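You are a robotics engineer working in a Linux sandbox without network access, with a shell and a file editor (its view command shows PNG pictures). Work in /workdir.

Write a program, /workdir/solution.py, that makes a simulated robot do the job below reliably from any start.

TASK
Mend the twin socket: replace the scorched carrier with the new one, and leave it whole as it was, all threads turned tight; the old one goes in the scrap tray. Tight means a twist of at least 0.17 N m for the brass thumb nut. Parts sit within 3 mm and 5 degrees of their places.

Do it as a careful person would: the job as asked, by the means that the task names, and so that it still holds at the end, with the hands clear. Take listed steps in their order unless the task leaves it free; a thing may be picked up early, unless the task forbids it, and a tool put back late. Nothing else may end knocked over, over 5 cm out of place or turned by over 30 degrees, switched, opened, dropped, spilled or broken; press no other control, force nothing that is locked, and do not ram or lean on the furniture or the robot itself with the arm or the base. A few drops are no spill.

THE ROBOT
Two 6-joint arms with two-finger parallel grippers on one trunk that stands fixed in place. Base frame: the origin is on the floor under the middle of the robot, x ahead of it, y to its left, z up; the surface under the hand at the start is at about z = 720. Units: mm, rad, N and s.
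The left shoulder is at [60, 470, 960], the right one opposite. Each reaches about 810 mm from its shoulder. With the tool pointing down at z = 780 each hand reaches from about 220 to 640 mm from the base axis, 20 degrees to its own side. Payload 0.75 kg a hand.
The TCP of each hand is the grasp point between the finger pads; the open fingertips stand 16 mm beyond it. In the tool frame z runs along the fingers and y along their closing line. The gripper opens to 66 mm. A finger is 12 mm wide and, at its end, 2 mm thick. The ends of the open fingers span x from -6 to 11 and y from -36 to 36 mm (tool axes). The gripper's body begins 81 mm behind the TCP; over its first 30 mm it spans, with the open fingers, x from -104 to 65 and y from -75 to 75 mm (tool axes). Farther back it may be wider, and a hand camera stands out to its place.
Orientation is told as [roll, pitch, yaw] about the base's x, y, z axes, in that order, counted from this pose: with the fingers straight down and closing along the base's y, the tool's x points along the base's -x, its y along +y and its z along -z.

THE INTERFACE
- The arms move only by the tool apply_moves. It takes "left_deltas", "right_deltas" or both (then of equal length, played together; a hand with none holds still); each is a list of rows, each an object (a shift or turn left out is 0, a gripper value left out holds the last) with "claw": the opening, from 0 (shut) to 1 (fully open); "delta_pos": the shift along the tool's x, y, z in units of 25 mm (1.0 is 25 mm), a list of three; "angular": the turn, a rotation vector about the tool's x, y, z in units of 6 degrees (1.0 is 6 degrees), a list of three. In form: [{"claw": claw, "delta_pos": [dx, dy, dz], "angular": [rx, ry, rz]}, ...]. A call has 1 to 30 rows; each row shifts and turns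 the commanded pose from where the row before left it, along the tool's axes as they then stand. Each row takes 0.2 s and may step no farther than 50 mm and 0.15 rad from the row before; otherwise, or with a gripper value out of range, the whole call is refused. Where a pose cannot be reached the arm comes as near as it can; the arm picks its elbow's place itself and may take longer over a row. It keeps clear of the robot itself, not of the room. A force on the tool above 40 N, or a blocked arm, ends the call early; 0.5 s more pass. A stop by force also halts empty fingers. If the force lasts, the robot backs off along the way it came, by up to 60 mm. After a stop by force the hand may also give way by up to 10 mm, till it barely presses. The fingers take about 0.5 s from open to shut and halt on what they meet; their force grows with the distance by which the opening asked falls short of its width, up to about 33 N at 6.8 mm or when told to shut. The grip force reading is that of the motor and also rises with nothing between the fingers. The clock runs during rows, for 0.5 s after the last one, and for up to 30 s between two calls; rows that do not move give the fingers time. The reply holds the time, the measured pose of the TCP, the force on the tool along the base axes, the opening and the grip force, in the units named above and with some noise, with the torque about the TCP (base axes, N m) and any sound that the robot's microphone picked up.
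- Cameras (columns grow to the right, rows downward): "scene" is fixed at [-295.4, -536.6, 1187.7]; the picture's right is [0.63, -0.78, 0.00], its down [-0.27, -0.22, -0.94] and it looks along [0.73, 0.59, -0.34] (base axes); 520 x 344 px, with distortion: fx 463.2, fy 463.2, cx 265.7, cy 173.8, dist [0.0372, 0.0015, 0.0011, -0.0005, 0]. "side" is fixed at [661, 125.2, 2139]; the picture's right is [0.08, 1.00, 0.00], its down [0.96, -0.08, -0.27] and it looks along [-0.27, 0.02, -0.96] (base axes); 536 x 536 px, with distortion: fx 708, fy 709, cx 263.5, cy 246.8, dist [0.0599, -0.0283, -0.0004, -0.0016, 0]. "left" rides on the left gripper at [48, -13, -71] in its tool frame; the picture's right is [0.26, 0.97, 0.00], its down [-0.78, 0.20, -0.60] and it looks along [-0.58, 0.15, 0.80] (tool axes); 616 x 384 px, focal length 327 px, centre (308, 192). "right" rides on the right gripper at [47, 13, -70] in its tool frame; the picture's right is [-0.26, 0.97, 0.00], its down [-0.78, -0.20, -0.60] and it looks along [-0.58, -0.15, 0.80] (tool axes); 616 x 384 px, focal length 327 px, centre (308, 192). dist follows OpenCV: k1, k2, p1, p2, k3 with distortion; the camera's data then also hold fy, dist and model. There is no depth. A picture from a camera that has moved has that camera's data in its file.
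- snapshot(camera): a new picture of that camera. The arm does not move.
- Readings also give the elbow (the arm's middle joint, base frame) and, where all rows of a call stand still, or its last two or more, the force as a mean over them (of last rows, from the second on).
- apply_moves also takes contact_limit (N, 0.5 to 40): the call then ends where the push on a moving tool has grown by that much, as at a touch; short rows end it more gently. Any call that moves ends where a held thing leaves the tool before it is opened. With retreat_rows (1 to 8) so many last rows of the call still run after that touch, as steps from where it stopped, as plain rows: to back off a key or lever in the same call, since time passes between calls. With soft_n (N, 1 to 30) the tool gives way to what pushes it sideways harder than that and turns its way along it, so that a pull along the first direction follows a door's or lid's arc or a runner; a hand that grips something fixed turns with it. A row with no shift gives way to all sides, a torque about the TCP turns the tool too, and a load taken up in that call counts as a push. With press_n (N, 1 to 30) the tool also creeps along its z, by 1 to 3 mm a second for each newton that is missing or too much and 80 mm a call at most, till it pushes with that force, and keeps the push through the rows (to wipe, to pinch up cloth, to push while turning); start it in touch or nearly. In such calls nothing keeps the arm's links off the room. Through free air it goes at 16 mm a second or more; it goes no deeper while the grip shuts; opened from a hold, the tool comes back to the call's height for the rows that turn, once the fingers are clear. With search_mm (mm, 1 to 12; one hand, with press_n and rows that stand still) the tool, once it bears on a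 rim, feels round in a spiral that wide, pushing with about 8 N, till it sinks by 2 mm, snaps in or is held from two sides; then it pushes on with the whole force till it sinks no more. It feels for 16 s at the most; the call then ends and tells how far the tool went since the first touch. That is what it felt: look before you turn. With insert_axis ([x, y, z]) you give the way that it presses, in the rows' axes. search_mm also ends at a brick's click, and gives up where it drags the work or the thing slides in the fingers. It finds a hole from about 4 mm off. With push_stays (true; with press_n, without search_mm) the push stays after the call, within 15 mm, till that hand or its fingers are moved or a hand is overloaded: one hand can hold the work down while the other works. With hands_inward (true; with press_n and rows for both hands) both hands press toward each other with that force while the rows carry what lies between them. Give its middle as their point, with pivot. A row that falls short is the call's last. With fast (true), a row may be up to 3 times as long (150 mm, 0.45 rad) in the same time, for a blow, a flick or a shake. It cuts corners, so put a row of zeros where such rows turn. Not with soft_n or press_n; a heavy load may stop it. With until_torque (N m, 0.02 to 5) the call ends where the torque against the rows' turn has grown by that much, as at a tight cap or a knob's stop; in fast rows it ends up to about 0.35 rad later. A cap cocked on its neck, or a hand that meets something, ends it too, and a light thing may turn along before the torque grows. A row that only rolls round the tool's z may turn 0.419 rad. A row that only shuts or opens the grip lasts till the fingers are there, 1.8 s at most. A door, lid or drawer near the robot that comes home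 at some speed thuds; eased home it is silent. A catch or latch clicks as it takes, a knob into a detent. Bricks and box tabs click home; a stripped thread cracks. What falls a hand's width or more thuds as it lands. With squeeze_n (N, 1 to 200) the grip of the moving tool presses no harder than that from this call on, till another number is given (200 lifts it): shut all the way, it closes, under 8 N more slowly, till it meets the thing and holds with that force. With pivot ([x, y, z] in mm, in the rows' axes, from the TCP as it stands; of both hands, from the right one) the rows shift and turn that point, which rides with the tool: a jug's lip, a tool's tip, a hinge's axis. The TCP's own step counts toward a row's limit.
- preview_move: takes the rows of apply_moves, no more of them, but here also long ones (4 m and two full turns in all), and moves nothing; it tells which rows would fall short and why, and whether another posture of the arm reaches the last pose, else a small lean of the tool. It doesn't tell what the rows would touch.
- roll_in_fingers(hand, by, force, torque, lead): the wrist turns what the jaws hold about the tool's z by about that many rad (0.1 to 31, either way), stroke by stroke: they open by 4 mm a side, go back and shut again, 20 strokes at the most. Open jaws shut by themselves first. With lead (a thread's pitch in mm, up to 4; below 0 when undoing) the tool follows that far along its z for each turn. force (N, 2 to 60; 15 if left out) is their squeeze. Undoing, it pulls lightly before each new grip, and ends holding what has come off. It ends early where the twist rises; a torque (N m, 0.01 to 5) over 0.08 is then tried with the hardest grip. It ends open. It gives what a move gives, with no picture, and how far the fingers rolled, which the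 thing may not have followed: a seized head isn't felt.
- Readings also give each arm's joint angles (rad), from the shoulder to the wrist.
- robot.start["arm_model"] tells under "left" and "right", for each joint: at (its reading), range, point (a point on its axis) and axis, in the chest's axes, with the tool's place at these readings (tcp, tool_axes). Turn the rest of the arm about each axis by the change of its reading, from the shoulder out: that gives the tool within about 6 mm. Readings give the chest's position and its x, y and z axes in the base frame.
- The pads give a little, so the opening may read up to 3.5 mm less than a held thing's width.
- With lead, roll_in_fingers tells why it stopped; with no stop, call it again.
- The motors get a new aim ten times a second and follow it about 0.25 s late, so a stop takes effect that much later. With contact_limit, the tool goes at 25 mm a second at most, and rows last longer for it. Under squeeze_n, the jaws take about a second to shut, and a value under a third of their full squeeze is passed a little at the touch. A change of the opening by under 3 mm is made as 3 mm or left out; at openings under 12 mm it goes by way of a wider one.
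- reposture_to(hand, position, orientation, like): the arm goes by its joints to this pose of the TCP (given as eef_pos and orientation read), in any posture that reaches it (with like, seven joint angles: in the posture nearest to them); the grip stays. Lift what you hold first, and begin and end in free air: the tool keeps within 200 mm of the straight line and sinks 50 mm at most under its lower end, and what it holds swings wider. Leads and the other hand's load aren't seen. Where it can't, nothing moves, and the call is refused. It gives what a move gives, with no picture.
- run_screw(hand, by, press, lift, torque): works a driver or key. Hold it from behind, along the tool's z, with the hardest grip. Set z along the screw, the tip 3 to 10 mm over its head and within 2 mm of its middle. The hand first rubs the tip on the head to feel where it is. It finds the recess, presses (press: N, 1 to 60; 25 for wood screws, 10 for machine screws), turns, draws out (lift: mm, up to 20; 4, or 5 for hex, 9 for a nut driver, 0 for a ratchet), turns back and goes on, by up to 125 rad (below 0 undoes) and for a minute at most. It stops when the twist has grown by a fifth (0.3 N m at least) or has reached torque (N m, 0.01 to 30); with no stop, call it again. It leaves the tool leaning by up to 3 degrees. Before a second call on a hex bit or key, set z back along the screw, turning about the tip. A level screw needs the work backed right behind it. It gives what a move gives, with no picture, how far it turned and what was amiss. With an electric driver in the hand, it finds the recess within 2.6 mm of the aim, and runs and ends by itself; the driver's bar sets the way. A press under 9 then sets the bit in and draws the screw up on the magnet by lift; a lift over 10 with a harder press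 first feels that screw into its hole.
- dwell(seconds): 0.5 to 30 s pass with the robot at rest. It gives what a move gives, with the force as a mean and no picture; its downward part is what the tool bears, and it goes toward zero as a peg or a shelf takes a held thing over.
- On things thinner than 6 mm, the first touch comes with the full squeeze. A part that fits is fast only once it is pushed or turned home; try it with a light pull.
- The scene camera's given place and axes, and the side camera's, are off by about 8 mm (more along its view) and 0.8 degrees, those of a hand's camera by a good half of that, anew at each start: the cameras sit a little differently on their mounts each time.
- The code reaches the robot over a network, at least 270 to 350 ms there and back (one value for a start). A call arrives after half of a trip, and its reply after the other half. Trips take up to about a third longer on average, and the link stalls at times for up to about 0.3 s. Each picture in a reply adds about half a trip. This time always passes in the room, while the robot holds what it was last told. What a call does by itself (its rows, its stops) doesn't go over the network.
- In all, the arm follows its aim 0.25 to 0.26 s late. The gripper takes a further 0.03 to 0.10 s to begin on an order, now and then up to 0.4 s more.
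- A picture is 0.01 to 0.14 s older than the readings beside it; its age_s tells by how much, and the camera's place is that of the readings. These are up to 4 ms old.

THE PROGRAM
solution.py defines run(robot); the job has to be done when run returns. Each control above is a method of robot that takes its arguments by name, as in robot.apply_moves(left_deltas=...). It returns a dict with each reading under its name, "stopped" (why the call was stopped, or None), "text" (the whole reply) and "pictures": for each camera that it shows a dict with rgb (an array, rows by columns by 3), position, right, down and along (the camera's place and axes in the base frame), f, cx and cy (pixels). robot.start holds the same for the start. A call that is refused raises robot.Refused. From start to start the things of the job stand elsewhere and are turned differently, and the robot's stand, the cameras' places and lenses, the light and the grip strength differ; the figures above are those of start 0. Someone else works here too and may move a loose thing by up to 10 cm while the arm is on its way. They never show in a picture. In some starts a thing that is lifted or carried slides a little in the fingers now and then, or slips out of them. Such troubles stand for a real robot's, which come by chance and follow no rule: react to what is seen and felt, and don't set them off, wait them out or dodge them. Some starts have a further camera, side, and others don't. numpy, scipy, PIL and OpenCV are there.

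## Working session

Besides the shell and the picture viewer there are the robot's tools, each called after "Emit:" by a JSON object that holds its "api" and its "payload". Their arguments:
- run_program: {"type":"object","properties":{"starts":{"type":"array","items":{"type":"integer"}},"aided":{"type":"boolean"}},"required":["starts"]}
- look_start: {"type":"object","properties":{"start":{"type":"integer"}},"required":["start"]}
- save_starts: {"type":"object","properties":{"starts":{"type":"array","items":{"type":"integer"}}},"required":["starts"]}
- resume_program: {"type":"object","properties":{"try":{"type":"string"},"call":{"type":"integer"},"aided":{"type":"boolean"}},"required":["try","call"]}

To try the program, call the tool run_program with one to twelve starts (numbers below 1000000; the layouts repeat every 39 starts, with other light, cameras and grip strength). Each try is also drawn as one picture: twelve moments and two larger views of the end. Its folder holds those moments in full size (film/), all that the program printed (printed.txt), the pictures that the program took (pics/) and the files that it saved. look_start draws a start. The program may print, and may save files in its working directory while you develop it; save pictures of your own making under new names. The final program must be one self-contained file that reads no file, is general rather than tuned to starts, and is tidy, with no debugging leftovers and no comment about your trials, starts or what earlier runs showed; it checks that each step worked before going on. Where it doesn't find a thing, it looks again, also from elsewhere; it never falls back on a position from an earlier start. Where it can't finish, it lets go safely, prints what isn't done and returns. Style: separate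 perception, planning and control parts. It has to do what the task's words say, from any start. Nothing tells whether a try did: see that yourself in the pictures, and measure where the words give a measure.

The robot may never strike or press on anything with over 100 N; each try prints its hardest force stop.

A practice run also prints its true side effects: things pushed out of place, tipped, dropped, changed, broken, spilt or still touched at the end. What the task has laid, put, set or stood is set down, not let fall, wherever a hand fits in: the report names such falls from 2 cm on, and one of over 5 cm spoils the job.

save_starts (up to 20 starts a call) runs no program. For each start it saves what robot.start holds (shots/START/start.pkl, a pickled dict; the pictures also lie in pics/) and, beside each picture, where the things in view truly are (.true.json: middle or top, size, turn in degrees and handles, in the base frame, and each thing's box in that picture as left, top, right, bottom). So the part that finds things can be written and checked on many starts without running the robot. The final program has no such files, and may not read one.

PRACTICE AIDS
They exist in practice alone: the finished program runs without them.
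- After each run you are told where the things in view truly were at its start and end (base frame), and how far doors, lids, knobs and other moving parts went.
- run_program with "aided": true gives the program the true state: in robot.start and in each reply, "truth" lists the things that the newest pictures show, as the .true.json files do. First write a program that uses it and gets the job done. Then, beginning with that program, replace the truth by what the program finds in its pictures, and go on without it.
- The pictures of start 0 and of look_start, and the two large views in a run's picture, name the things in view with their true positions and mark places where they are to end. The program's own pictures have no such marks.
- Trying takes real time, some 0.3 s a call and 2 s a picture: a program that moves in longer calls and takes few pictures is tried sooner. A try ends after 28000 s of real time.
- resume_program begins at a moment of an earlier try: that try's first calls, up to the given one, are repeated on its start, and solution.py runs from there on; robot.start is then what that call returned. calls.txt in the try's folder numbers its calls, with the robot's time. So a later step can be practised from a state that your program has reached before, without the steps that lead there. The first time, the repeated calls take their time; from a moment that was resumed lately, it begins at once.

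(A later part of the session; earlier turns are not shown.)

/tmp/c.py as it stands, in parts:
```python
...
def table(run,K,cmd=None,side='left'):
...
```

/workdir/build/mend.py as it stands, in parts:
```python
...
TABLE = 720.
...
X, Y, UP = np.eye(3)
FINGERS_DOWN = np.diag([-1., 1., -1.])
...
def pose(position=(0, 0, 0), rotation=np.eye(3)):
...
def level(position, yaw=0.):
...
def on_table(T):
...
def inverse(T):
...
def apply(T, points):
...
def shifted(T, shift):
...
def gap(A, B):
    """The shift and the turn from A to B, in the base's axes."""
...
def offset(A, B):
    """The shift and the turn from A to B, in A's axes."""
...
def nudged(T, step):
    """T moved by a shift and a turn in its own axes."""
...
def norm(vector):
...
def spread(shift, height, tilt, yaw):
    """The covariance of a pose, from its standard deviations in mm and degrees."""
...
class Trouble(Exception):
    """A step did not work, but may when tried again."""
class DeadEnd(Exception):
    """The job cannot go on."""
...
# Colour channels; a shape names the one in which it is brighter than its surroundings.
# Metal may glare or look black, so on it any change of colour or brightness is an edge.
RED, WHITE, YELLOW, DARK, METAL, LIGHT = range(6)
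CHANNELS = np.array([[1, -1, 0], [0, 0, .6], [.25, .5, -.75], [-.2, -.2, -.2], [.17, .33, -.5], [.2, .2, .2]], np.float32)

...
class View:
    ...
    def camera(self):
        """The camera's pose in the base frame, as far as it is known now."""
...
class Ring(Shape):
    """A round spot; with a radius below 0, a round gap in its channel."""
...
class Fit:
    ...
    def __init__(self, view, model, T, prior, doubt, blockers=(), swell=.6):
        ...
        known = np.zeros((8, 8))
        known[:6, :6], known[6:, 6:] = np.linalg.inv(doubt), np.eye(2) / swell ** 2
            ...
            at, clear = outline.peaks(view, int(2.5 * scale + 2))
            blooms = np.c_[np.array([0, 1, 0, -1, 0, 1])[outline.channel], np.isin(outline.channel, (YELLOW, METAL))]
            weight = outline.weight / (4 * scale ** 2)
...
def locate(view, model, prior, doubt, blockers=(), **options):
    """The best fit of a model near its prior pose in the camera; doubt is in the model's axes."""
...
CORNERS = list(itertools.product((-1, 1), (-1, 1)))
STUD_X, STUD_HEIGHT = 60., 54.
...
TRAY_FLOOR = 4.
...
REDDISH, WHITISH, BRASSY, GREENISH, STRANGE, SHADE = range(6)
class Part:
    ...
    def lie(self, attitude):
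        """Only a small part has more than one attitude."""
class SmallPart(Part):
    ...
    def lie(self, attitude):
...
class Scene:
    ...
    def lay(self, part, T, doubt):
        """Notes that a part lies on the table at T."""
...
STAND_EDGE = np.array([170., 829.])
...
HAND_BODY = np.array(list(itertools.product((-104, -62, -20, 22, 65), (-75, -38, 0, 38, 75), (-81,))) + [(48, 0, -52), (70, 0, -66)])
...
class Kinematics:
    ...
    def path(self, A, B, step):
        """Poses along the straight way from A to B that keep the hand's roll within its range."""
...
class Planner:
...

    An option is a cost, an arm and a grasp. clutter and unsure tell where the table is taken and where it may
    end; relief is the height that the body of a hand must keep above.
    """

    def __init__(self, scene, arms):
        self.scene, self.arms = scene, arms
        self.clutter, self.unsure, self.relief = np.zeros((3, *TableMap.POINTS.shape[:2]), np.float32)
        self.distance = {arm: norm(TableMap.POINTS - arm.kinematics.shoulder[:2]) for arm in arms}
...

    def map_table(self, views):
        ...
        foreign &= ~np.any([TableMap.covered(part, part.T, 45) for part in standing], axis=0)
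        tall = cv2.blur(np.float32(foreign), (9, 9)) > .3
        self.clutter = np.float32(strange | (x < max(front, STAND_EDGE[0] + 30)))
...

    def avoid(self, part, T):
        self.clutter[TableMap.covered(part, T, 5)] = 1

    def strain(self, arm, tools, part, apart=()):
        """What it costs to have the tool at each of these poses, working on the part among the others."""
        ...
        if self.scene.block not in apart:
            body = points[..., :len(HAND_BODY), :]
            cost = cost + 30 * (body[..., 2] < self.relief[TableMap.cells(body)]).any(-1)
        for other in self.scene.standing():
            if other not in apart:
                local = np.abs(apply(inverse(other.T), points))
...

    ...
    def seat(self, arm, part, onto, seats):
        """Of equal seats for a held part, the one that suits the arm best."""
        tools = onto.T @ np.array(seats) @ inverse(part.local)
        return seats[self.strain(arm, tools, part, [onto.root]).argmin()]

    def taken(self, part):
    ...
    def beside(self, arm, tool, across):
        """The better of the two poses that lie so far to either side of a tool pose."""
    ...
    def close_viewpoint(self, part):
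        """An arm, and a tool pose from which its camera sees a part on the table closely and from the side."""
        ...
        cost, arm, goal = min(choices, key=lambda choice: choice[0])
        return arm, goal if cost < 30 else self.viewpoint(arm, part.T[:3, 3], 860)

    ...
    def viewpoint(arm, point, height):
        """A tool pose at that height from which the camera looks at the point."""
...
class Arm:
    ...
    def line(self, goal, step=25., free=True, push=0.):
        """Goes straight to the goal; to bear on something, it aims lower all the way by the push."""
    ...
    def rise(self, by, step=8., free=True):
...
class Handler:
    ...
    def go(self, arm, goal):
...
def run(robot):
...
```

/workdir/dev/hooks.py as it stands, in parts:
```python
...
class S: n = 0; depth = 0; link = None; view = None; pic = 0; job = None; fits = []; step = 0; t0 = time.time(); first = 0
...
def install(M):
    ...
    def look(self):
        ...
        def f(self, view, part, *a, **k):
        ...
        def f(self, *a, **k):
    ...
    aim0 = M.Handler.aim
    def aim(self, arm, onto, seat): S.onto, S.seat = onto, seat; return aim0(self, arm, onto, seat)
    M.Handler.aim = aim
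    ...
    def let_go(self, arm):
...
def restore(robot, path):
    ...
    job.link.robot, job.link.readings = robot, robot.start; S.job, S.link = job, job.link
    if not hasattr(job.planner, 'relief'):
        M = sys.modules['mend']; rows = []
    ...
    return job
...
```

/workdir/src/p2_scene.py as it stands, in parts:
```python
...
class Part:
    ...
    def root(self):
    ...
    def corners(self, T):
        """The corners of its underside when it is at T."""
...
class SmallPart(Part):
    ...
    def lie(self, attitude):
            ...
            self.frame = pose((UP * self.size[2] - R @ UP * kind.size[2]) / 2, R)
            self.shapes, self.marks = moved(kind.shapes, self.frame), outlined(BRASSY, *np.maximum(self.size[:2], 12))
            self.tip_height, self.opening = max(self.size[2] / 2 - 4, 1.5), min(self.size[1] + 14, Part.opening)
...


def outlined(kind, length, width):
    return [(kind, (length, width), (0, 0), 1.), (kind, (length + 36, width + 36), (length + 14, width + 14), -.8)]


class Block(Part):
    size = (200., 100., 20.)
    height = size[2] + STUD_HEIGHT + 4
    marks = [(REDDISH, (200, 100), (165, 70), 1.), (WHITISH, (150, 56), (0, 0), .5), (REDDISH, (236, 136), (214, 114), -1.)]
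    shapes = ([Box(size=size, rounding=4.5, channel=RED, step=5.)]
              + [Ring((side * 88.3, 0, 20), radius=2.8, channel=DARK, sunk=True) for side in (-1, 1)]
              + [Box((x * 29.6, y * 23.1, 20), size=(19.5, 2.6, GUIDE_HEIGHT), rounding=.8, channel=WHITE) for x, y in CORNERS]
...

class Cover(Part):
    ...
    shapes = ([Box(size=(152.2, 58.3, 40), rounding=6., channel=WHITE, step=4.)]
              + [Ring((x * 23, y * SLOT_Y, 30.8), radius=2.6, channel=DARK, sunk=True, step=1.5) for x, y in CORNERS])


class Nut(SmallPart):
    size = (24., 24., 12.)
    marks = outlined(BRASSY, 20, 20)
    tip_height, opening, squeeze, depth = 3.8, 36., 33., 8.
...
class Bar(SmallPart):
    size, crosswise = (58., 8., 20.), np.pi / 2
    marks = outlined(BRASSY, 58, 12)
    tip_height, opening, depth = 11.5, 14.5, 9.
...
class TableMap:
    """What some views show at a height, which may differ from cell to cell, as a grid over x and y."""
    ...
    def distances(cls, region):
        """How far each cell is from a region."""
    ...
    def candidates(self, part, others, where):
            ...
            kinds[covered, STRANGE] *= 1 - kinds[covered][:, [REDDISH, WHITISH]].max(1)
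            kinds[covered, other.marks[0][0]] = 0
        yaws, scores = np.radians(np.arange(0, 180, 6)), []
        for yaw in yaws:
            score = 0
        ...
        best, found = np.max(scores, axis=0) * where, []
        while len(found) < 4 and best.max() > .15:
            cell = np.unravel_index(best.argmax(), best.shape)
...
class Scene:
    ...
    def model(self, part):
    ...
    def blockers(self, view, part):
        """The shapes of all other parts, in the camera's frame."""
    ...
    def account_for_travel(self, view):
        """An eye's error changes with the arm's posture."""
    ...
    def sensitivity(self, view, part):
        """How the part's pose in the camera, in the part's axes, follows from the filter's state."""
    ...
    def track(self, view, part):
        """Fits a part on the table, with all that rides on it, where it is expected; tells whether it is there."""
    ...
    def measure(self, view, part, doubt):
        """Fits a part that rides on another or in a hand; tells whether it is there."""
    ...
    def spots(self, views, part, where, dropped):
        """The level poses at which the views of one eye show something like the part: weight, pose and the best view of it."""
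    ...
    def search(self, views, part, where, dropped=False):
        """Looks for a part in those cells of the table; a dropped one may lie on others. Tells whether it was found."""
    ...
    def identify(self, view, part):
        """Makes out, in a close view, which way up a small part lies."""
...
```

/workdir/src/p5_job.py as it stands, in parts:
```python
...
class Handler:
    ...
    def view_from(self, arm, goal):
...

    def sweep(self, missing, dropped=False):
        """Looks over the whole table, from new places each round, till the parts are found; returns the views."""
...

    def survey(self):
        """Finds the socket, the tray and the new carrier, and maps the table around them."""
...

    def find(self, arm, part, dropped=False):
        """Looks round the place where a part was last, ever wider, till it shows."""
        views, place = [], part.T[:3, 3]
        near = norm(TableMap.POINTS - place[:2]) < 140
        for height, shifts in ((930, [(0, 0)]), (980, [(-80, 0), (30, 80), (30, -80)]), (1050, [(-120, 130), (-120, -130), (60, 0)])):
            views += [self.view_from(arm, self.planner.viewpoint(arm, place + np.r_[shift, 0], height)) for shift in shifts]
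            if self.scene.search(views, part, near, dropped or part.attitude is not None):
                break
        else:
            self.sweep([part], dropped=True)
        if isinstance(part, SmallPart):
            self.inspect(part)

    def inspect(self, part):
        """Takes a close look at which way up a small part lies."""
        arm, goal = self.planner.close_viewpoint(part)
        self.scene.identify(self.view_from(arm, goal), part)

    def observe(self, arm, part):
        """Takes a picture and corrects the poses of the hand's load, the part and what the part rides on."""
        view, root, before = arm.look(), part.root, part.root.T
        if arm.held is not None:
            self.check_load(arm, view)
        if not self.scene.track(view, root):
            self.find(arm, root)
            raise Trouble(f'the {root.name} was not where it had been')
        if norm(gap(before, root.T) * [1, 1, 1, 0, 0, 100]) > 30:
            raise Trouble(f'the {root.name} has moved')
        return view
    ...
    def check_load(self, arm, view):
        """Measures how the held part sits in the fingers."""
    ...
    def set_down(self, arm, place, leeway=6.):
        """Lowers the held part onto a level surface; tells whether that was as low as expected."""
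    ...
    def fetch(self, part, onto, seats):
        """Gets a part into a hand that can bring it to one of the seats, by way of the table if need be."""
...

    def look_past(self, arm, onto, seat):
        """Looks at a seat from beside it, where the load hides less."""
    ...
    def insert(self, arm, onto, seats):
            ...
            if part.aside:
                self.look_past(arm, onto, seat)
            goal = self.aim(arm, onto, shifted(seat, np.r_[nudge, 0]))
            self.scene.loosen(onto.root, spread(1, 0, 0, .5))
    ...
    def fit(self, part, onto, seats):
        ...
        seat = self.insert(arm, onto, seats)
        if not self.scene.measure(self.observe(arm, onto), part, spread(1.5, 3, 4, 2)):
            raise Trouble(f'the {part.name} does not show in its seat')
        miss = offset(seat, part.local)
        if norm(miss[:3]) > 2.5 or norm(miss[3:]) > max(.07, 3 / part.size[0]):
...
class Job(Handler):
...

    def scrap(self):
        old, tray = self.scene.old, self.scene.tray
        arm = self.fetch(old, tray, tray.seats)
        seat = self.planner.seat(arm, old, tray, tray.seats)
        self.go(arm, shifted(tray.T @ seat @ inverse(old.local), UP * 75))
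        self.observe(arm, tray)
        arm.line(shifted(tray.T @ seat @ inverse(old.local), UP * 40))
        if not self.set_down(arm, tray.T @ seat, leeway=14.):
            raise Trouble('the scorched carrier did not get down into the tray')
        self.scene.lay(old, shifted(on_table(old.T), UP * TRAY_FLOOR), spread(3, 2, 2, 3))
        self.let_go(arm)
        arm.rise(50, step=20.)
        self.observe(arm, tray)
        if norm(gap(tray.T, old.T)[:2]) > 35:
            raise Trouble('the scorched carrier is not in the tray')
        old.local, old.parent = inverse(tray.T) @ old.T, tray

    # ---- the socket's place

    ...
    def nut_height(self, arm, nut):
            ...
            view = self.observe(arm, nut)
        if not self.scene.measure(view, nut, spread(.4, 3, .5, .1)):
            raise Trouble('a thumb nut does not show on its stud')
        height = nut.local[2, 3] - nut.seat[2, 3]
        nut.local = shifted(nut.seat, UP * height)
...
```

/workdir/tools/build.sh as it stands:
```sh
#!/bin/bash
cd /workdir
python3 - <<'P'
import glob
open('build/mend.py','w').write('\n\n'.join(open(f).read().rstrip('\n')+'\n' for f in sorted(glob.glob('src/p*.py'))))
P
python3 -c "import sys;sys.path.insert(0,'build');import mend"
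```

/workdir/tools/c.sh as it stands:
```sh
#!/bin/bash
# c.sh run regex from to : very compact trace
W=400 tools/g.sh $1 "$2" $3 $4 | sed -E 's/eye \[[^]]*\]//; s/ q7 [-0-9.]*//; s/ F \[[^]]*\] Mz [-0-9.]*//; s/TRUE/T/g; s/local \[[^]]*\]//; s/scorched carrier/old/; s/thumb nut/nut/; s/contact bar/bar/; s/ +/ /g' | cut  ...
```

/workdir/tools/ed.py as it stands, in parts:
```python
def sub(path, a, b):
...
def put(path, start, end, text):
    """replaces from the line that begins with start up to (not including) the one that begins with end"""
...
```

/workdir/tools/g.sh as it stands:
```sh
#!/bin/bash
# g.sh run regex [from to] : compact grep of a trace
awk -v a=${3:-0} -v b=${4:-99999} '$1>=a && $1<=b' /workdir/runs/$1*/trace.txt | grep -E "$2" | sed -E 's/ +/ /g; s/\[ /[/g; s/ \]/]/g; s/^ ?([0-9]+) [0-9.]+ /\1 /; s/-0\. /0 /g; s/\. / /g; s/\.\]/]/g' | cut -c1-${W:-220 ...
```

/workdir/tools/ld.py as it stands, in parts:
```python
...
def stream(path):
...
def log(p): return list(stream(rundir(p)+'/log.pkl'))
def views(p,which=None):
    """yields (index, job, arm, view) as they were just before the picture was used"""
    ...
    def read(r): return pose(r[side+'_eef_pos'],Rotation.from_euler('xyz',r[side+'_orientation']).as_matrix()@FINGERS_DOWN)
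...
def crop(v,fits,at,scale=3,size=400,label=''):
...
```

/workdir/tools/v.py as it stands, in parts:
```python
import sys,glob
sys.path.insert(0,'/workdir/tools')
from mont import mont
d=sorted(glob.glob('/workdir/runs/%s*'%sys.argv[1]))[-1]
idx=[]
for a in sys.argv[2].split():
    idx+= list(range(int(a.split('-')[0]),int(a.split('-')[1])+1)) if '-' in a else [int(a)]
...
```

```bash
cd /workdir && cat > /tmp/e.py <<'E'
exec(open('tools/ed.py').read())
sub('p2','''radius=2.6, channel=DARK, sunk=True, step=1.5) for x, y in CORNERS])
''','''radius=2.6, channel=DARK, sunk=True, step=1.5) for x, y in CORNERS]
              + [Ring((side * STUD_X, 0, 38), radius=3.6, channel=DARK, sunk=True, step=1.) for side in (-1, 1)])
''')
sub('p1','RED, WHITE, YELLOW, DARK, METAL, LIGHT = range(6)','RED, WHITE, DARK, METAL, LIGHT = range(5)')
sub('p1','[0, 0, .6], [.25, .5, -.75], ','[0, 0, .6], ')
sub('p1','np.c_[np.array([0, 1, 0, -1, 0, 1])[outline.channel], np.isin(outline.channel, (YELLOW, METAL))]','np.c_[np.array([0, 1, -1, 0, 1])[outline.channel], outline.channel == METAL]')
sub('p1','# Metal may glare or look black, so on it any change of colour or brightness is an edge.','# Metal may glare or look black and a burn is blotchy, so for METAL any change of colour or brightness is an edge.')
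sub('p3','''        """Of equal seats for a held part, the one that suits the arm best."""
        tools = onto.T @ np.array(seats) @ inverse(part.local)
        return seats[self.strain(arm, tools, part, [onto.root]).argmin()]
''','''        """Of equal seats for a held part, the one that suits the arm best and has the camera look toward what it goes onto."""
        tools = onto.T @ np.array(seats) @ inverse(part.local)
        facing_away = np.maximum(((onto.T[:2, 3] - tools[:, :2, 3]) * tools[:, :2, 0]).sum(1), 0)
        return seats[(self.strain(arm, tools, part, [onto.root]) + facing_away / 30).argmin()]
''')
E
python3 /tmp/e.py; tools/build.sh; cat > /tmp/q.py <<'E'
exec(open('tools/ld.py').read())
for i,j,a,v in views('040_start182',[104]):
    sc=j.scene;j.check_load(a,v)
    p=sc.block;sc.account_for_travel(v);H=sc.sensitivity(v,p);doubt=2*H@sc.doubt@H.T+spread(.5,.5,.25,.25)+p.blur
    T=inverse(v.camera)@p.T
    for dx in (0,-8,8,-16):
        T2=nudged(T,np.r_[dx,0,0,0,0,0]);f=locate(v,sc.model(p),T2,doubt,sc.blockers(v,p))
        print(i,'%.2f/%d score %.1f'%(f.share,f.count,f.score),offset(T,f.T)*[1,1,1,57,57,57],np.sqrt(np.diag(f.doubt))[:3])
E
python3 /tmp/q.py
```

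```text
104 0.95/53 score 37.0 [ 3.9  4.1 -1.   0.7 -0.9 -0.9] [1.5 0.7 1.7]
104 0.79/62 score 32.8 [-11.6   4.5  -1.5   0.9  -0.8  -0.7] [1.3 0.5 1.2]
104 0.95/53 score 36.8 [ 3.8  4.1 -1.2  0.7 -0.7 -0.9] [1.5 0.7 1.7]
104 0.79/62 score 32.8 [-11.5   4.5  -1.3   0.9  -0.9  -0.7] [1.3 0.5 1.2]
```

```bash
cd /workdir && W=150 tools/c.sh 040_start162 "." 236 250 | cut -c1-150 | head -30; cat > /tmp/q.py <<'E'
exec(open('tools/ld.py').read())
import os
for d in sorted(glob.glob('runs/0[34]*')):
    if not os.path.exists(d+'/log.pkl'): continue
    last=None
    for n,c,k,r in stream(d+'/log.pkl'):
        for t in r.get('truth',[]):
            if t['name']=='leaflet':
                p=np.r_[t['centre'][:2],t['yaw']]
                if last is not None and np.abs(p-last[0]).max()>2: print(d[5:],last[1],n,last[0],p)
                last=p,n
E
python3 /tmp/q.py
```

```text
236 grip 0 l at [435.5 11.4 776.6] w 57.8
237 rise 62 l at [435.9 12.3 836.7] w 57.8 T [440, 4, 820] y-85 t0 err [-3.7 4.5 0.1] 0.3
238 look 27 l at [435.9 12.3 836.7] w 57.8
238 measure cover ok 0.89/79 d [0 -0.2 1.5 -0.1 0.3 -0] T [440, 4, 820] y-85 t0 err [-3.6 4.6 1.6] 0.3
238 plan parking [348 204 720] 
239 rise 48 l at [435.7 14 883] w 57.8 T [440, 6, 866] y-85 t1 err [-3.7 4.4 1.9] 0.2
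243 travel 5 h 884 left [1 0.5 0.1] posture [344.6 0.4 -1.4] l at [343.2 203 775] w 57.8
244 look 28 l at [343.2 203 775] w 57.8
244 measure cover ok 0.96/80 d [-0.3 0.3 -0.6 0 1.1 -0] T [355, 200, 760] y6 t2 err [-8.1 3 -0.6] -0.8
244 >set_down left [348 204 720]
244 >require_reach left [344.6 204 755.7]
246 settle 1 left [1 2 0 0 3 -0.2]
249 lower 3 left [1 -1.4 -0.5 -2.7 -4.3 -1.9] l at [345.5 202.6 755.2] w 57.8 T [356, 200, 740] y6 t1 err [-7 2.6 -0.5] -0.9
249 >let_go left
032_start45 257 258 [ 563.  381. -106.] [ 569.  381. -104.]
032_start45 259 260 [ 569.  381. -104.] [ 573.  381. -103.]
040_start162 242 243 [ 563.  381. -106.] [ 568.  382. -105.]
040_start162 244 245 [ 568.  382. -105.] [ 572.  383. -104.]
040_start176 796 797 [ 648.  391. -100.] [ 649.  396. -101.]
040_start176 798 799 [ 649.  396. -101.] [ 652.  396. -100.]
040_start176 866 867 [ 652.  397. -100.] [678. 387. -92.]
040_start176 1164 1165 [678. 387. -92.] [ 748.  389. -106.]
040_start182 546 547 [554. 363. -97.] [568. 361. -92.]
040_start182 615 616 [569. 361. -92.] [581. 362. -90.]
040_start182 618 619 [581. 362. -90.] [595. 365. -87.]
040_start182 623 624 [598. 366. -86.] [601. 366. -85.]
```

```bash
cd /workdir && cat tools/pm.py; python3 tools/v.py 040_start162 "2 3 10 28" 2 .7
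```

```text
"""pm.py run view... : the planner's maps and the known parts at those views"""
exec(open('tools/ld.py').read())
run=sys.argv[1];V=list(views(run,range(1,12)));job=V[-1][1];vs=[]
for i,j,a,v in V[:10]:
    v.eye=[x for x in job.arms if x.side==a.side][0].eye; vs.append(v)
pts=np.dstack([TableMap.POINTS,np.full(TableMap.POINTS.shape[:2],723.)]);tot=0;W=1e-12
for v in vs:
    l=apply(inverse(v.camera),pts);uv=v.project(l).astype(np.float32);st=(v.camera[2,3]-723)/norm(l);w=v.sees(uv)*(l[...,2]>0)*(st>.5)*st**16
    tot=tot+cv2.remap(v.rgb,uv[...,0],uv[...,1],1)*w[...,None];W=W+w
ims=[]
for i,j,a,v in views(run,list(map(int,sys.argv[2:]))):
    P=j.planner;im=cv2.resize((tot/W[...,None]).astype(np.uint8),None,fx=3,fy=3)
    for g,c in((P.relief>900,(255,0,255)),(P.unsure>.35,(0,255,255)),(P.clutter>0,(255,0,0)),(P.distance[j.arms[0]]>600,(0,0,255)),(P.distance[j.arms[1]]>600,(0,0,255))):
        cv2.drawContours(im,cv2.findContours(cv2.resize(g.astype(np.uint8),None,fx=3,fy=3),cv2.RETR_LIST,1)[0],-1,c,1)
    for part in j.scene.known():
        q=part.corners(part.T)[[0,1,3,2],:2];cv2.polylines(im,[(q-TableMap.POINTS[0,0])[:,::-1].astype(np.int32)],True,(255,255,255),1)
    ims.append(im[:480,100:1100])
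cv2.imwrite('/tmp/m.png',np.vstack(ims)[...,::-1])
```

View /tmp/m.png

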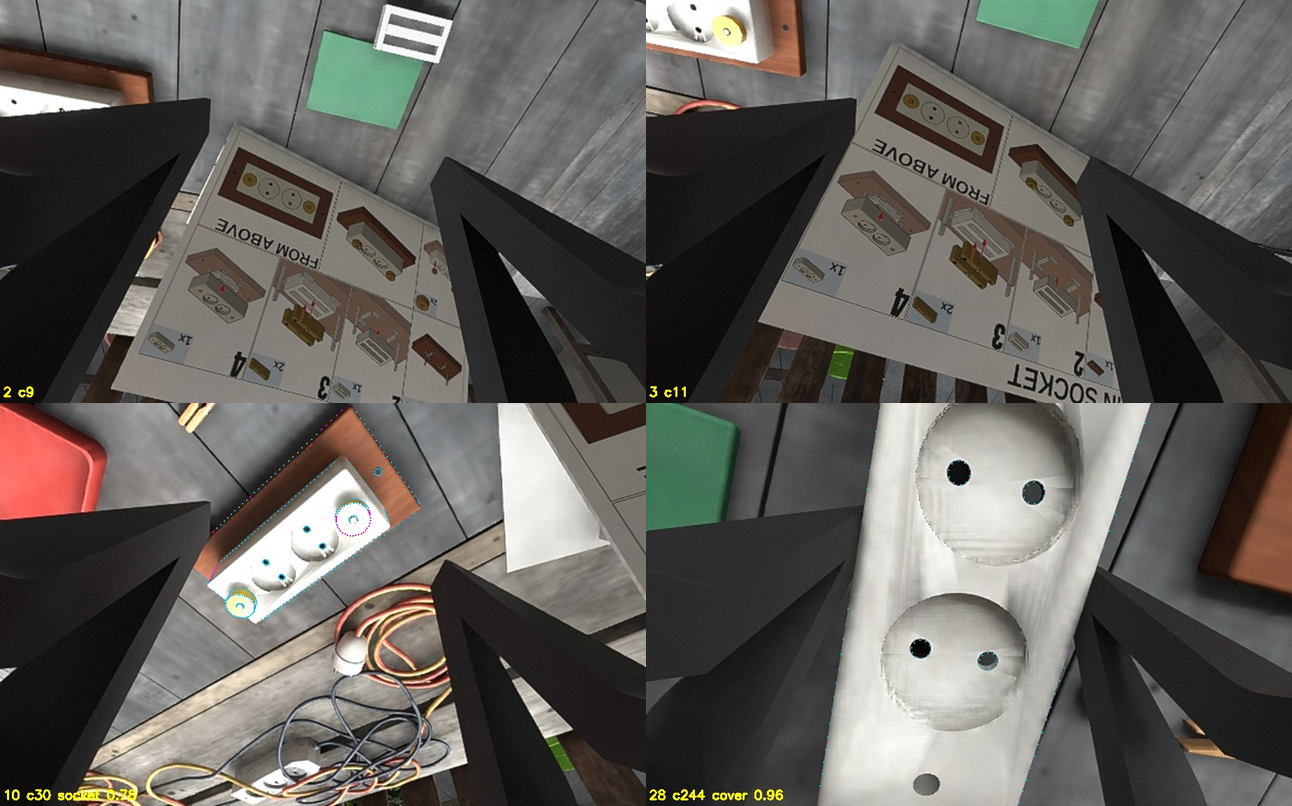

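```bash
cd /workdir && python3 tools/pm.py 040_start162 29 && cp /tmp/m.png /tmp/a.png && python3 tools/pm.py 040_start182 84 && python3 -c "
import cv2,numpy as np
cv2.imwrite('/tmp/m.png',np.vstack([cv2.imread('/tmp/a.png'),cv2.imread('/tmp/m.png')]))"; cat tools/park39.py
```

```text
"""park.py run... : replays the survey of a run, then plans the slide and all parkings offline, and draws them"""
exec(open('tools/ld.py').read())
ims=[]
for run in sys.argv[1:]:
    import json
    T={}
    for f in glob.glob('shots/%s/pics/*.true.json'%run):
        for t in json.load(open(f))['things']: T.setdefault(t['name'],t)
    class R: pass
    r=R(); r.start=pickle.load(open('shots/%s/start.pkl'%run,'rb')); job=Job(r); sc=job.scene; P=job.planner; t0=time.time()
    def L(n,z=720):
        t=T[n]; c=t.get('centre',t.get('top')); return level((c[0],c[1],z),np.radians(t['yaw']))
    sc.block.local=L('socket block'); sc.tray.local=L('scrap tray'); sc.new.local=L('new carrier',726)
    kinds=np.zeros(P.clutter.shape+(5,),np.float32)
    for n in ('socket block','scrap tray','new carrier','clothes peg','spares board','leaflet'):
        if n in T:
            o=R();o.size=T[n]['size'];m=TableMap.covered(o,L(n),-20 if n=='leaflet' else 3);kinds[m,STRANGE]=1
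            if n=='spares board': kinds[m,GREENISH]=1
    def fake(self,v,h): self.kinds=kinds;self.seen=np.ones(P.clutter.shape,bool)
    TableMap.__init__=fake;P.map_table([])
    edge=T['clothes peg']['centre'][0]-162
    im=cv2.resize(np.uint8(np.dstack([110*(TableMap.POINTS[...,0]>edge)+60*kinds[...,STRANGE]]*3)),None,fx=1.5,fy=1.5)
    for g,c in((P.relief>900,(255,0,255)),(P.unsure>.35,(0,255,255))):
        cv2.drawContours(im,cv2.findContours(cv2.resize(g.astype(np.uint8),None,fx=1.5,fy=1.5),cv2.RETR_LIST,1)[0],-1,c,1)
    def box(part,c):
        q=part.corners(part.T)[[0,1,3,2],:2];cv2.polylines(im,[((q-TableMap.POINTS[0,0])/2)[:,::-1].astype(np.int32)],True,c,2)
    sc.block.local=shifted(sc.block.T,P.socket_shift());box(sc.block,(255,128,0));out=[]
    def park(part,c,onward=(),worth=1e3):
        cost,arm,g=P.grasp(part);T=part.T@g
        class A: pass
        a=A();a.T=T;part.parent,part.local=a,inverse(g)
        place=P.parking(arm,part,onward,worth);s=P.strain(arm,place@g,part);part.parent,part.local=None,place;box(part,c);out.append('%s%.0f/%.0f'%(arm.side[0],cost,s))
    def direct(part,onto,goals):
        o=P.options(part,onto,goals);c=P.grasp(part,o)[0];return c<min(1e3,o[0][0]+P.grasp(part)[0]+10),c,o
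    try:
        for n in sc.nuts: park(n,(255,255,0))
        park(sc.cover,(255,255,255));tg=[sc.tray.T@s for s in sc.tray.seats]
        park(sc.old,(0,0,0),P.options(sc.old,sc.tray,tg),6)
        ok,c,o=direct(sc.new,sc.block,[sc.block.T@sc.old.seat,sc.block.T@sc.old.seat@level((0,0,0),np.pi)]);out.append('| new %.0f'%c)
        if not ok: park(sc.new,(0,255,0),o)
        sc.new.parent,sc.new.local=sc.block,sc.old.seat
        for b in sc.bars:
            ok,c,o=direct(b,sc.new,[sc.new.T@b.seat]);out.append('bar %.0f%s'%(c,'' if ok else '!'));b.parent=sc.new
        ok,c,o=direct(sc.old,sc.tray,tg);out.append('scrap %.0f'%c)
        if not ok: park(sc.old,(0,0,255),o);out.append('%.0f'%direct(sc.old,sc.tray,tg)[1])
        sc.old.parent,sc.old.local=sc.tray,sc.tray.seats[0]
        ok,c,o=direct(sc.cover,sc.block,[sc.block.T@sc.cover.seat]);out.append('cover %.0f%s'%(c,'' if ok else '!'));sc.cover.parent,sc.cover.local=sc.block,sc.cover.seat
        for n in sc.nuts:
            ok,c,o=direct(n,sc.block,[sc.block.T@n.seat@level(UP*6,y) for y in n.turns]);out.append('nut %.0f%s'%(c,'' if ok else '!'));n.parent,n.local=sc.block,n.seat
    except DeadEnd as e: out.append(str(e))
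    print(run,*out,'(%.0fs)'%(time.time()-t0))
    cv2.putText(im,run,(44,18),0,.6,(255,255,0),2);ims.append(cv2.resize(im[:250,40:560],None,fx=.6,fy=.6))
ims+=[ims[0]*0]*(-len(ims)%5)
cv2.imwrite('/tmp/m.png',np.vstack([np.hstack(ims[k:k+5]) for k in range(0,len(ims),5)])[...,::-1])
```

View /tmp/m.png

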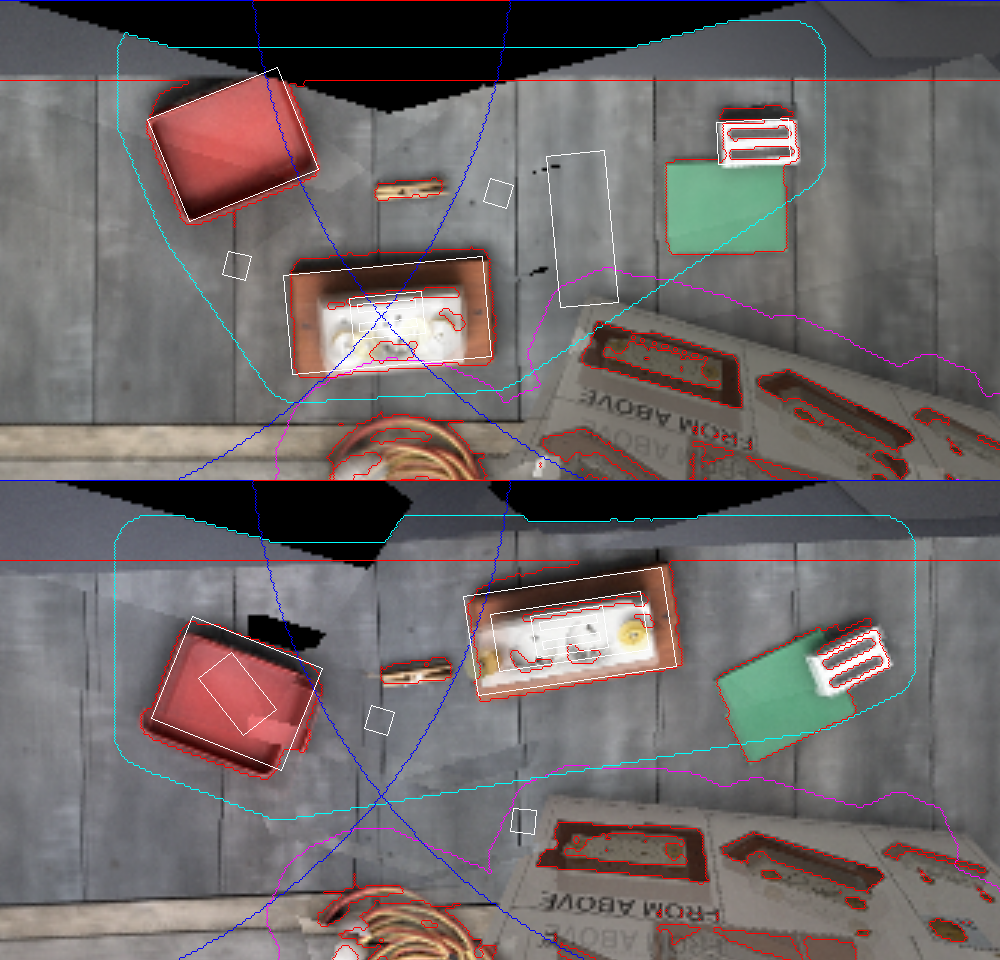

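```bash
cd /workdir && cat > /tmp/e.py <<'E'
exec(open('tools/ed.py').read())
# ---- perception
put('p2','def outlined(kind, length, width):','class Block(Part):','''def outlined(kind, length, width):
    return [(kind, (length, width), (0, 0), 1.), (kind, (length + 36, width + 36), (length + 14, width + 14), -.8)]


def brass_marks(length, width):
    """Brass that glares or mirrors the hand has lost its colour, but still stands out from the table."""
    return outlined(BRASSY, length, width) + outlined(STRANGE, length, width)


''')
sub('p2','outlined(BRASSY, *np.maximum(self.size[:2], 12))','brass_marks(*np.maximum(self.size[:2], 12))')
sub('p2','outlined(BRASSY, 20, 20)','brass_marks(20, 20)')
sub('p2','outlined(BRASSY, 58, 12)','brass_marks(58, 12)')
sub('p2','''            kinds[covered, other.marks[0][0]] = 0
''','''            kinds[covered, other.marks[0][0]] = 0
            where = where & ~(covered & isinstance(other, type(part)))
''')
sub('p2','while len(found) < 4 and','while len(found) < 5 and')
# ---- planning
sub('p3','''    end; relief is the height that the body of a hand must keep above.
''','''    end; relief is the height that the body of a hand must keep above, and hazard tells how deep in tall things a cell lies.
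''')
sub('p3','self.clutter, self.unsure, self.relief = np.zeros((3, ','self.clutter, self.unsure, self.relief, self.hazard = np.zeros((4, ')
put('p3','        tall = cv2.blur(np.float32(foreign)','    def avoid(','''        tall = np.maximum.accumulate(cv2.blur(np.float32(foreign), (9, 9)) > .3, axis=0)
        self.hazard = np.maximum(50 - TableMap.distances(tall) + TableMap.distances(~tall), 0)
        self.clutter = np.float32(strange | (self.hazard > 18) | (x < max(front, STAND_EDGE[0] + 30)))
        self.unsure = np.float32(.3 * ~table.seen + np.minimum(beyond / 90, 2))
        self.relief = TABLE + 20 * (TableMap.distances(strange) < 20) + 300 * (self.hazard > 0)
        self.range &= ~tall

''')
sub('p3','''            body = points[..., :len(HAND_BODY), :]
            cost = cost + 30 * (body[..., 2] < self.relief[TableMap.cells(body)]).any(-1)
''','''            body = points[..., :len(HAND_BODY), :]
            cells = TableMap.cells(body)
            cost = cost + ((body[..., 2] < self.relief[cells]) * (30 + self.hazard[cells])).max(-1)
''')
sub('p3','return arm, goal if cost < 30 else self.viewpoint(arm, part.T[:3, 3], 860)','return arm, goal if cost < 30 else self.viewpoint(arm, part.T[:3, 3], 880)')
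# ---- job
put('p5','    def sweep(self, missing','    def survey(self)','''    def spot(self, views, part, where, dropped):
        """Searches views for a part, and passes over what a close look shows to be something else."""
        where = where & self.planner.range
        for _ in range(3):
            if not self.scene.search(views, part, where, dropped):
                break
            if not isinstance(part, SmallPart) or self.inspect(part):
                return True
            where &= norm(TableMap.POINTS - part.T[:2, 3]) > 20
        return False

    def sweep(self, missing, dropped=False):
        """Looks over the whole table, from new places each round, till the parts are found; returns the views."""
        views = []
        for middle, yaw in ((20, 0), (-60, .5), (100, -.5)):
            for arm, x in itertools.product(self.arms, (160, 260, 360, 450)):
                place = level((x, middle + .53 * arm.kinematics.shoulder[1], 1060), yaw)
                views.append(self.view_from(arm, place @ pose(rotation=FINGERS_DOWN)))
            missing = [part for part in missing if not self.spot(views, part, True, dropped)]
            if not missing:
                return views
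        raise DeadEnd(f'the {missing[0].name} was not found')

''')
put('p5','    def find(self, arm, part','    def observe(self','''    def find(self, arm, part, dropped=False):
        """Looks round the place where a part was last, ever wider, till it shows. A load hides what is straight below."""
        views, place, dropped = [], part.T[:3, 3], dropped or part.attitude is not None
        rounds = [(930, [(0, 0)]), (980, [(-80, 0), (30, 80), (30, -80)]), (1050, [(-120, 130), (-120, -130), (60, 0)])]
        for height, shifts in rounds[arm.held is not None:]:
            views += [self.view_from(arm, self.planner.viewpoint(arm, place + np.r_[shift, 0], height)) for shift in shifts]
            if self.spot(views, part, norm(TableMap.POINTS - place[:2]) < 140, dropped):
                return
        self.sweep([part], dropped=True)

    def inspect(self, part):
        """Takes a close look at which way up a small part lies; tells whether it is there."""
        arm, goal = self.planner.close_viewpoint(part)
        return self.scene.identify(self.view_from(arm, goal), part)

    def check_seated(self, arm, view, part, doubt):
        """Measures a part in its seat; if it does not show there, finds out whether it has got somewhere else."""
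        if self.scene.measure(view, part, doubt):
            return
        onto, seat = part.parent, part.local
        self.scene.lay(part, part.T, spread(30, 1, 1, 30))
        self.find(arm, part, dropped=True)
        self.scene.track(self.working.look(), onto.root)
        if part.attitude is None and norm(gap(onto.T @ seat, part.T)[:2]) < 8:
            part.parent, part.local = onto, seat
        raise Trouble(f'the {part.name} did not show in its seat')

''')
sub('p5','norm(gap(before, root.T) * [1, 1, 1, 0, 0, 100]) > 30','norm(gap(before, root.T) * [1, 1, 1, 0, 0, min(root.size[0], 100)]) > 30')
put('p5','    def look_past(self','    def aim(self','''    def look_past(self, arm, onto, seat, height):
        """Looks at a seat from beside it, where the load hides less, and then brings the load that high over it."""
        part = arm.held
        above = shifted(onto.T @ seat @ inverse(part.local), UP * (height + 2))
        self.go(arm, self.planner.beside(arm, above, (onto.T @ seat)[:3, 1] * part.aside))
        self.observe(arm, onto)
        arm.line(shifted(onto.T @ seat @ inverse(part.local), UP * height), 12.)

''')
sub('p5','self.look_past(arm, onto, seat)\n','self.look_past(arm, onto, seat, part.depth + 10)\n')
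sub('p5','''        if not self.scene.measure(self.observe(arm, onto), part, spread(1.5, 3, 4, 2)):
            raise Trouble(f'the {part.name} does not show in its seat')
''','''        self.check_seated(arm, self.observe(arm, onto), part, spread(1.5, 3, 4, 2))
''')
sub('p5','''        if not self.scene.measure(view, nut, spread(.4, 3, .5, .1)):
            raise Trouble('a thumb nut does not show on its stud')
''','''        self.check_seated(arm, view, nut, spread(.4, 3, .5, .1))
''')
put('p5','    def scrap(self):','    # ---- the socket','''    def scrap(self):
        old, tray = self.scene.old, self.scene.tray
        arm = self.fetch(old, tray, tray.seats)
        seat = self.planner.seat(arm, old, tray, tray.seats)
        self.look_past(arm, tray, seat, 90)
        if not self.set_down(arm, tray.T @ seat, leeway=14.):
            raise Trouble('the scorched carrier did not get down into the tray')
        self.scene.lay(old, shifted(on_table(old.T), UP * TRAY_FLOOR), spread(3, 2, 2, 3))
        self.let_go(arm)
        arm.rise(50, step=20.)
        view = arm.look()
        for part in (tray, old):
            self.scene.track(view, part) or self.find(arm, part, dropped=part is old)
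        if np.any(np.abs(apply(inverse(tray.T), old.corners(old.T))[:, :2]) > np.array(tray.size[:2]) / 2 + 5):
            raise Trouble('the scorched carrier is not in the tray')
        old.local, old.parent = inverse(tray.T) @ old.T, tray

''')
E
python3 /tmp/e.py; tools/build.sh; grep -n "def restore" -A16 dev/hooks.py | head -3
```

```text
137:def restore(robot, path):
138-    if '/v' in path:
139-        run, rest = path.split('/v'); pic, S.step = map(int, rest.split(':'))
```

```bash
cd /workdir && sed -i "s/if not hasattr(job.planner, 'relief')/if not hasattr(job.planner, 'hazard')/" dev/hooks.py && cat > tools/srch.py <<'E'
"""srch.py run... : replays each search for a small part with the present code"""
exec(open('tools/ld.py').read())
import os
for d in sorted(g for r in sys.argv[1:] for g in glob.glob('runs/%s*'%r)):
    if not os.path.exists(d+'/views.pkl'): continue
    L=open(d+'/trace.txt').read().split('\n');jobs=[];cur=None
    for l in L:
        w=l.split()
        if w[2:3]==['>find'] and ('nut' in l or 'bar' in l): cur=[];name='nut' if 'nut' in l else 'bar';dropped=False
        elif w[2:3]==['>find'] or w[2:3]==['>inspect']: cur=None
        if cur is None: continue
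        if w[2:3]==['look']: cur.append(int(w[3]))
        if w[2:3]==['search'] and len(cur)<=7: jobs.append((list(cur),name,w[5]))
    if not jobs: continue
    V={i:(j,a,v) for i,j,a,v in views(d[5:],{i for c,_,_ in jobs for i in c})}
    for c,name,was in jobs[:6]:
        j,a,_=V[c[-1]];j=pickle.loads(pickle.dumps(j)) ;j.link.readings=V[c[-1]][0].link.readings;a=[x for x in j.arms if x.side==a.side][0];sc=j.scene
        vs=[V[i][2] for i in c]
        for v in vs: v.eye=a.eye
        kind=sc.nuts if name=='nut' else sc.bars
        j0=V[c[0]][0];k0=j0.scene.nuts if name=='nut' else j0.scene.bars
        k=min([q for q in range(2) if k0[q].parent is None],key=lambda q:norm(k0[q].T[:2,3]-V[c[0]][1].T[:2,3]));p=kind[k]
        where=(norm(TableMap.POINTS-p.T[:2,3])<140)&j.planner.range
        t0=time.time();ok=sc.search(vs,p,where,True)
        tr=[np.array(t['centre']) for i in c for t in V[i][0].link.readings.get('truth',[]) if name in t['name'] and 'centre' in t]
        err=min([norm(t[:2]-p.T[:2,3]) for t in tr],default=-1)
        print(d[5:],c,name,'was',was,'now',ok and 'A%s at %s err %.0f'%(p.attitude,p.T[:3,3].astype(int),err),'%.0fs'%(time.time()-t0))
E
time python3 tools/srch.py 040 033 032 031 030 2>&1 | tail -50
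```

```text
030_start15 [44] bar was ok now A1 at [380 287 719] err 1 5s
030_start15 [67] bar was ok now A1 at [362 311 719] err 1 5s
030_start15 [88] bar was ok now ANone at [252  31 737] err 5 5s
031_start25 [80] nut was ok now ANone at [267  72 720] err 11 4s
032_start51 [67] nut was ok now ANone at [362  10 720] err 11 3s
032_start51 [85] nut was FAIL now ANone at [420  -7 720] err 18 3s
032_start51 [85, 86, 87, 88] nut was FAIL now A1 at [377  -5 718] err 60 4s
032_start51 [85, 86, 87, 88, 89, 90, 91] nut was ok now ANone at [420  -8 720] err 18 4s
040_start176 [79] nut was FAIL now A1 at [289  27 717] err 171 3s
040_start176 [79, 80, 81, 82] nut was FAIL now ANone at [392 145 720] err 20 4s
040_start176 [79, 80, 81, 82, 83, 84, 85] nut was FAIL now ANone at [390 146 721] err 21 4s
040_start176 [104] nut was FAIL now False 4s
040_start176 [104, 105, 106, 107] nut was FAIL now False 4s
040_start176 [104, 105, 106, 107, 108, 109, 110] nut was FAIL now A1 at [672 224 717] err 271 4s
040_start182 [76] nut was FAIL now A2 at [458 141 720] err 7 4s
040_start182 [76, 77, 78, 79] nut was FAIL now A2 at [458 141 720] err 7 4s
040_start182 [76, 77, 78, 79, 80, 81, 82] nut was ok now A2 at [458 141 720] err 7 4s
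040_start182 [85] nut was ok now A2 at [402  95 720] err 5 3s
real	1m10.721s
user	1m8.696s
sys	0m1.870s
```

```bash
cd /workdir && cat > /tmp/q.py <<'E'
exec(open('tools/ld.py').read())
ims=[]
for run,c,k in (('040_start176',[79],None),('032_start51',[85,86,87,88],None)):
    V=list(views(run,c));i,j,a,_=V[-1];sc=j.scene;vs=[x[3] for x in V]
    for v in vs: v.eye=a.eye
    p=min([n for n in sc.nuts if n.parent is None],key=lambda n:norm(n.T[:2,3]-V[0][2].T[:2,3]))
    where=(norm(TableMap.POINTS-p.T[:2,3])<140)&j.planner.range;O=[]
    for at in p.attitudes:
        p.lie(at)
        for w,spot,v in sc.spots(vs,p,where,True):
            doubt=spread(7,8,11,20);f=locate(v,sc.model(p),inverse(v.camera)@spot,doubt,sc.blockers(v,p));T=v.camera@f.T
            O.append((w*(f.score-.2*f.count) if f.count else -99,at,w,spot[:3,3],f,v,T))
    O.sort(key=lambda o:-o[0])
    for r,at,w,s,f,v,T in O[:8]: print(run,'%.1f'%r,at,'w %.2f'%w,s,'%.2f/%d score %.1f'%(f.share,f.count,f.score),T[:3,3],'tilt %.0f'%np.degrees(np.arccos(T[2,2])),'clutter',j.planner.clutter[TableMap.cells(s)])
    ims+=[crop(v,[f],apply(f.T,UP*6),scale=5,size=400,label=str(at)) for r,at,w,s,f,v,T in O[:4]]
cv2.imwrite('/tmp/m.png',np.vstack([np.hstack(ims[k:k+4]) for k in range(0,len(ims),4)])[...,::-1])
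E
python3 /tmp/q.py
```

```text
040_start176 36.2 1 w 1.32 [288.  24. 720.] 0.78/87 score 44.9 [290.   26.9 710.6] tilt 2 clutter 0.0
040_start176 30.4 None w 1.29 [393. 144. 720.] 0.76/76 score 38.7 [391.4 145.9 723.1] tilt 3 clutter 0.0
040_start176 26.9 1 w 1.33 [288.  57. 720.] 0.74/72 score 34.6 [288.6  53.1 722.4] tilt 4 clutter 0.0
040_start176 12.1 2 w 1.21 [390. 147. 720.] 0.57/100 score 30.0 [395.1 144.5 721.7] tilt 17 clutter 0.0
040_start176 -0.2 1 w 1.29 [384. 150. 720.] 0.47/90 score 17.9 [391.1 144.6 718.7] tilt 13 clutter 0.0
040_start176 -6.9 None w 1.08 [288.  15. 720.] 0.37/67 score 7.0 [291.9  17.8 717.8] tilt 13 clutter 0.0
040_start176 -8.4 2 w 0.97 [288.  15. 720.] 0.35/84 score 8.2 [291.1  13.9 720. ] tilt 2 clutter 0.0
040_start176 -9.8 2 w 0.75 [279.  33. 720.] 0.33/102 score 7.2 [285.   31.3 722.3] tilt 7 clutter 0.0
032_start51 25.9 1 w 1.27 [369.   0. 720.] 0.74/79 score 36.2 [377.7  -6.  714.3] tilt 17 clutter 0.0
032_start51 21.9 None w 1.08 [411.  -6. 720.] 0.73/76 score 35.5 [419.2  -7.2 723.2] tilt 6 clutter 0.0
032_start51 18.8 1 w 1.33 [345. -30. 720.] 0.65/80 score 30.1 [347.7 -33.7 723.8] tilt 16 clutter 0.0
032_start51 5.0 1 w 1.06 [411.  -3. 720.] 0.53/81 score 20.9 [415.5  -1.9 724.8] tilt 16 clutter 0.0
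032_start51 4.4 2 w 0.98 [414.  -6. 720.] 0.50/102 score 24.9 [421.4  -9.5 721.6] tilt 8 clutter 0.0
032_start51 2.1 1 w 1.22 [336. -87. 720.] 0.48/80 score 17.8 [330.  -88.3 718.5] tilt 2 clutter 0.0
032_start51 -0.4 None w 1.24 [345. -33. 720.] 0.48/77 score 15.1 [344.  -32.5 721.5] tilt 25 clutter 0.0
032_start51 -1.5 2 w 1.10 [345. -33. 720.] 0.45/100 score 18.7 [343.9 -33.7 721.7] tilt 20 clutter 0.0
```

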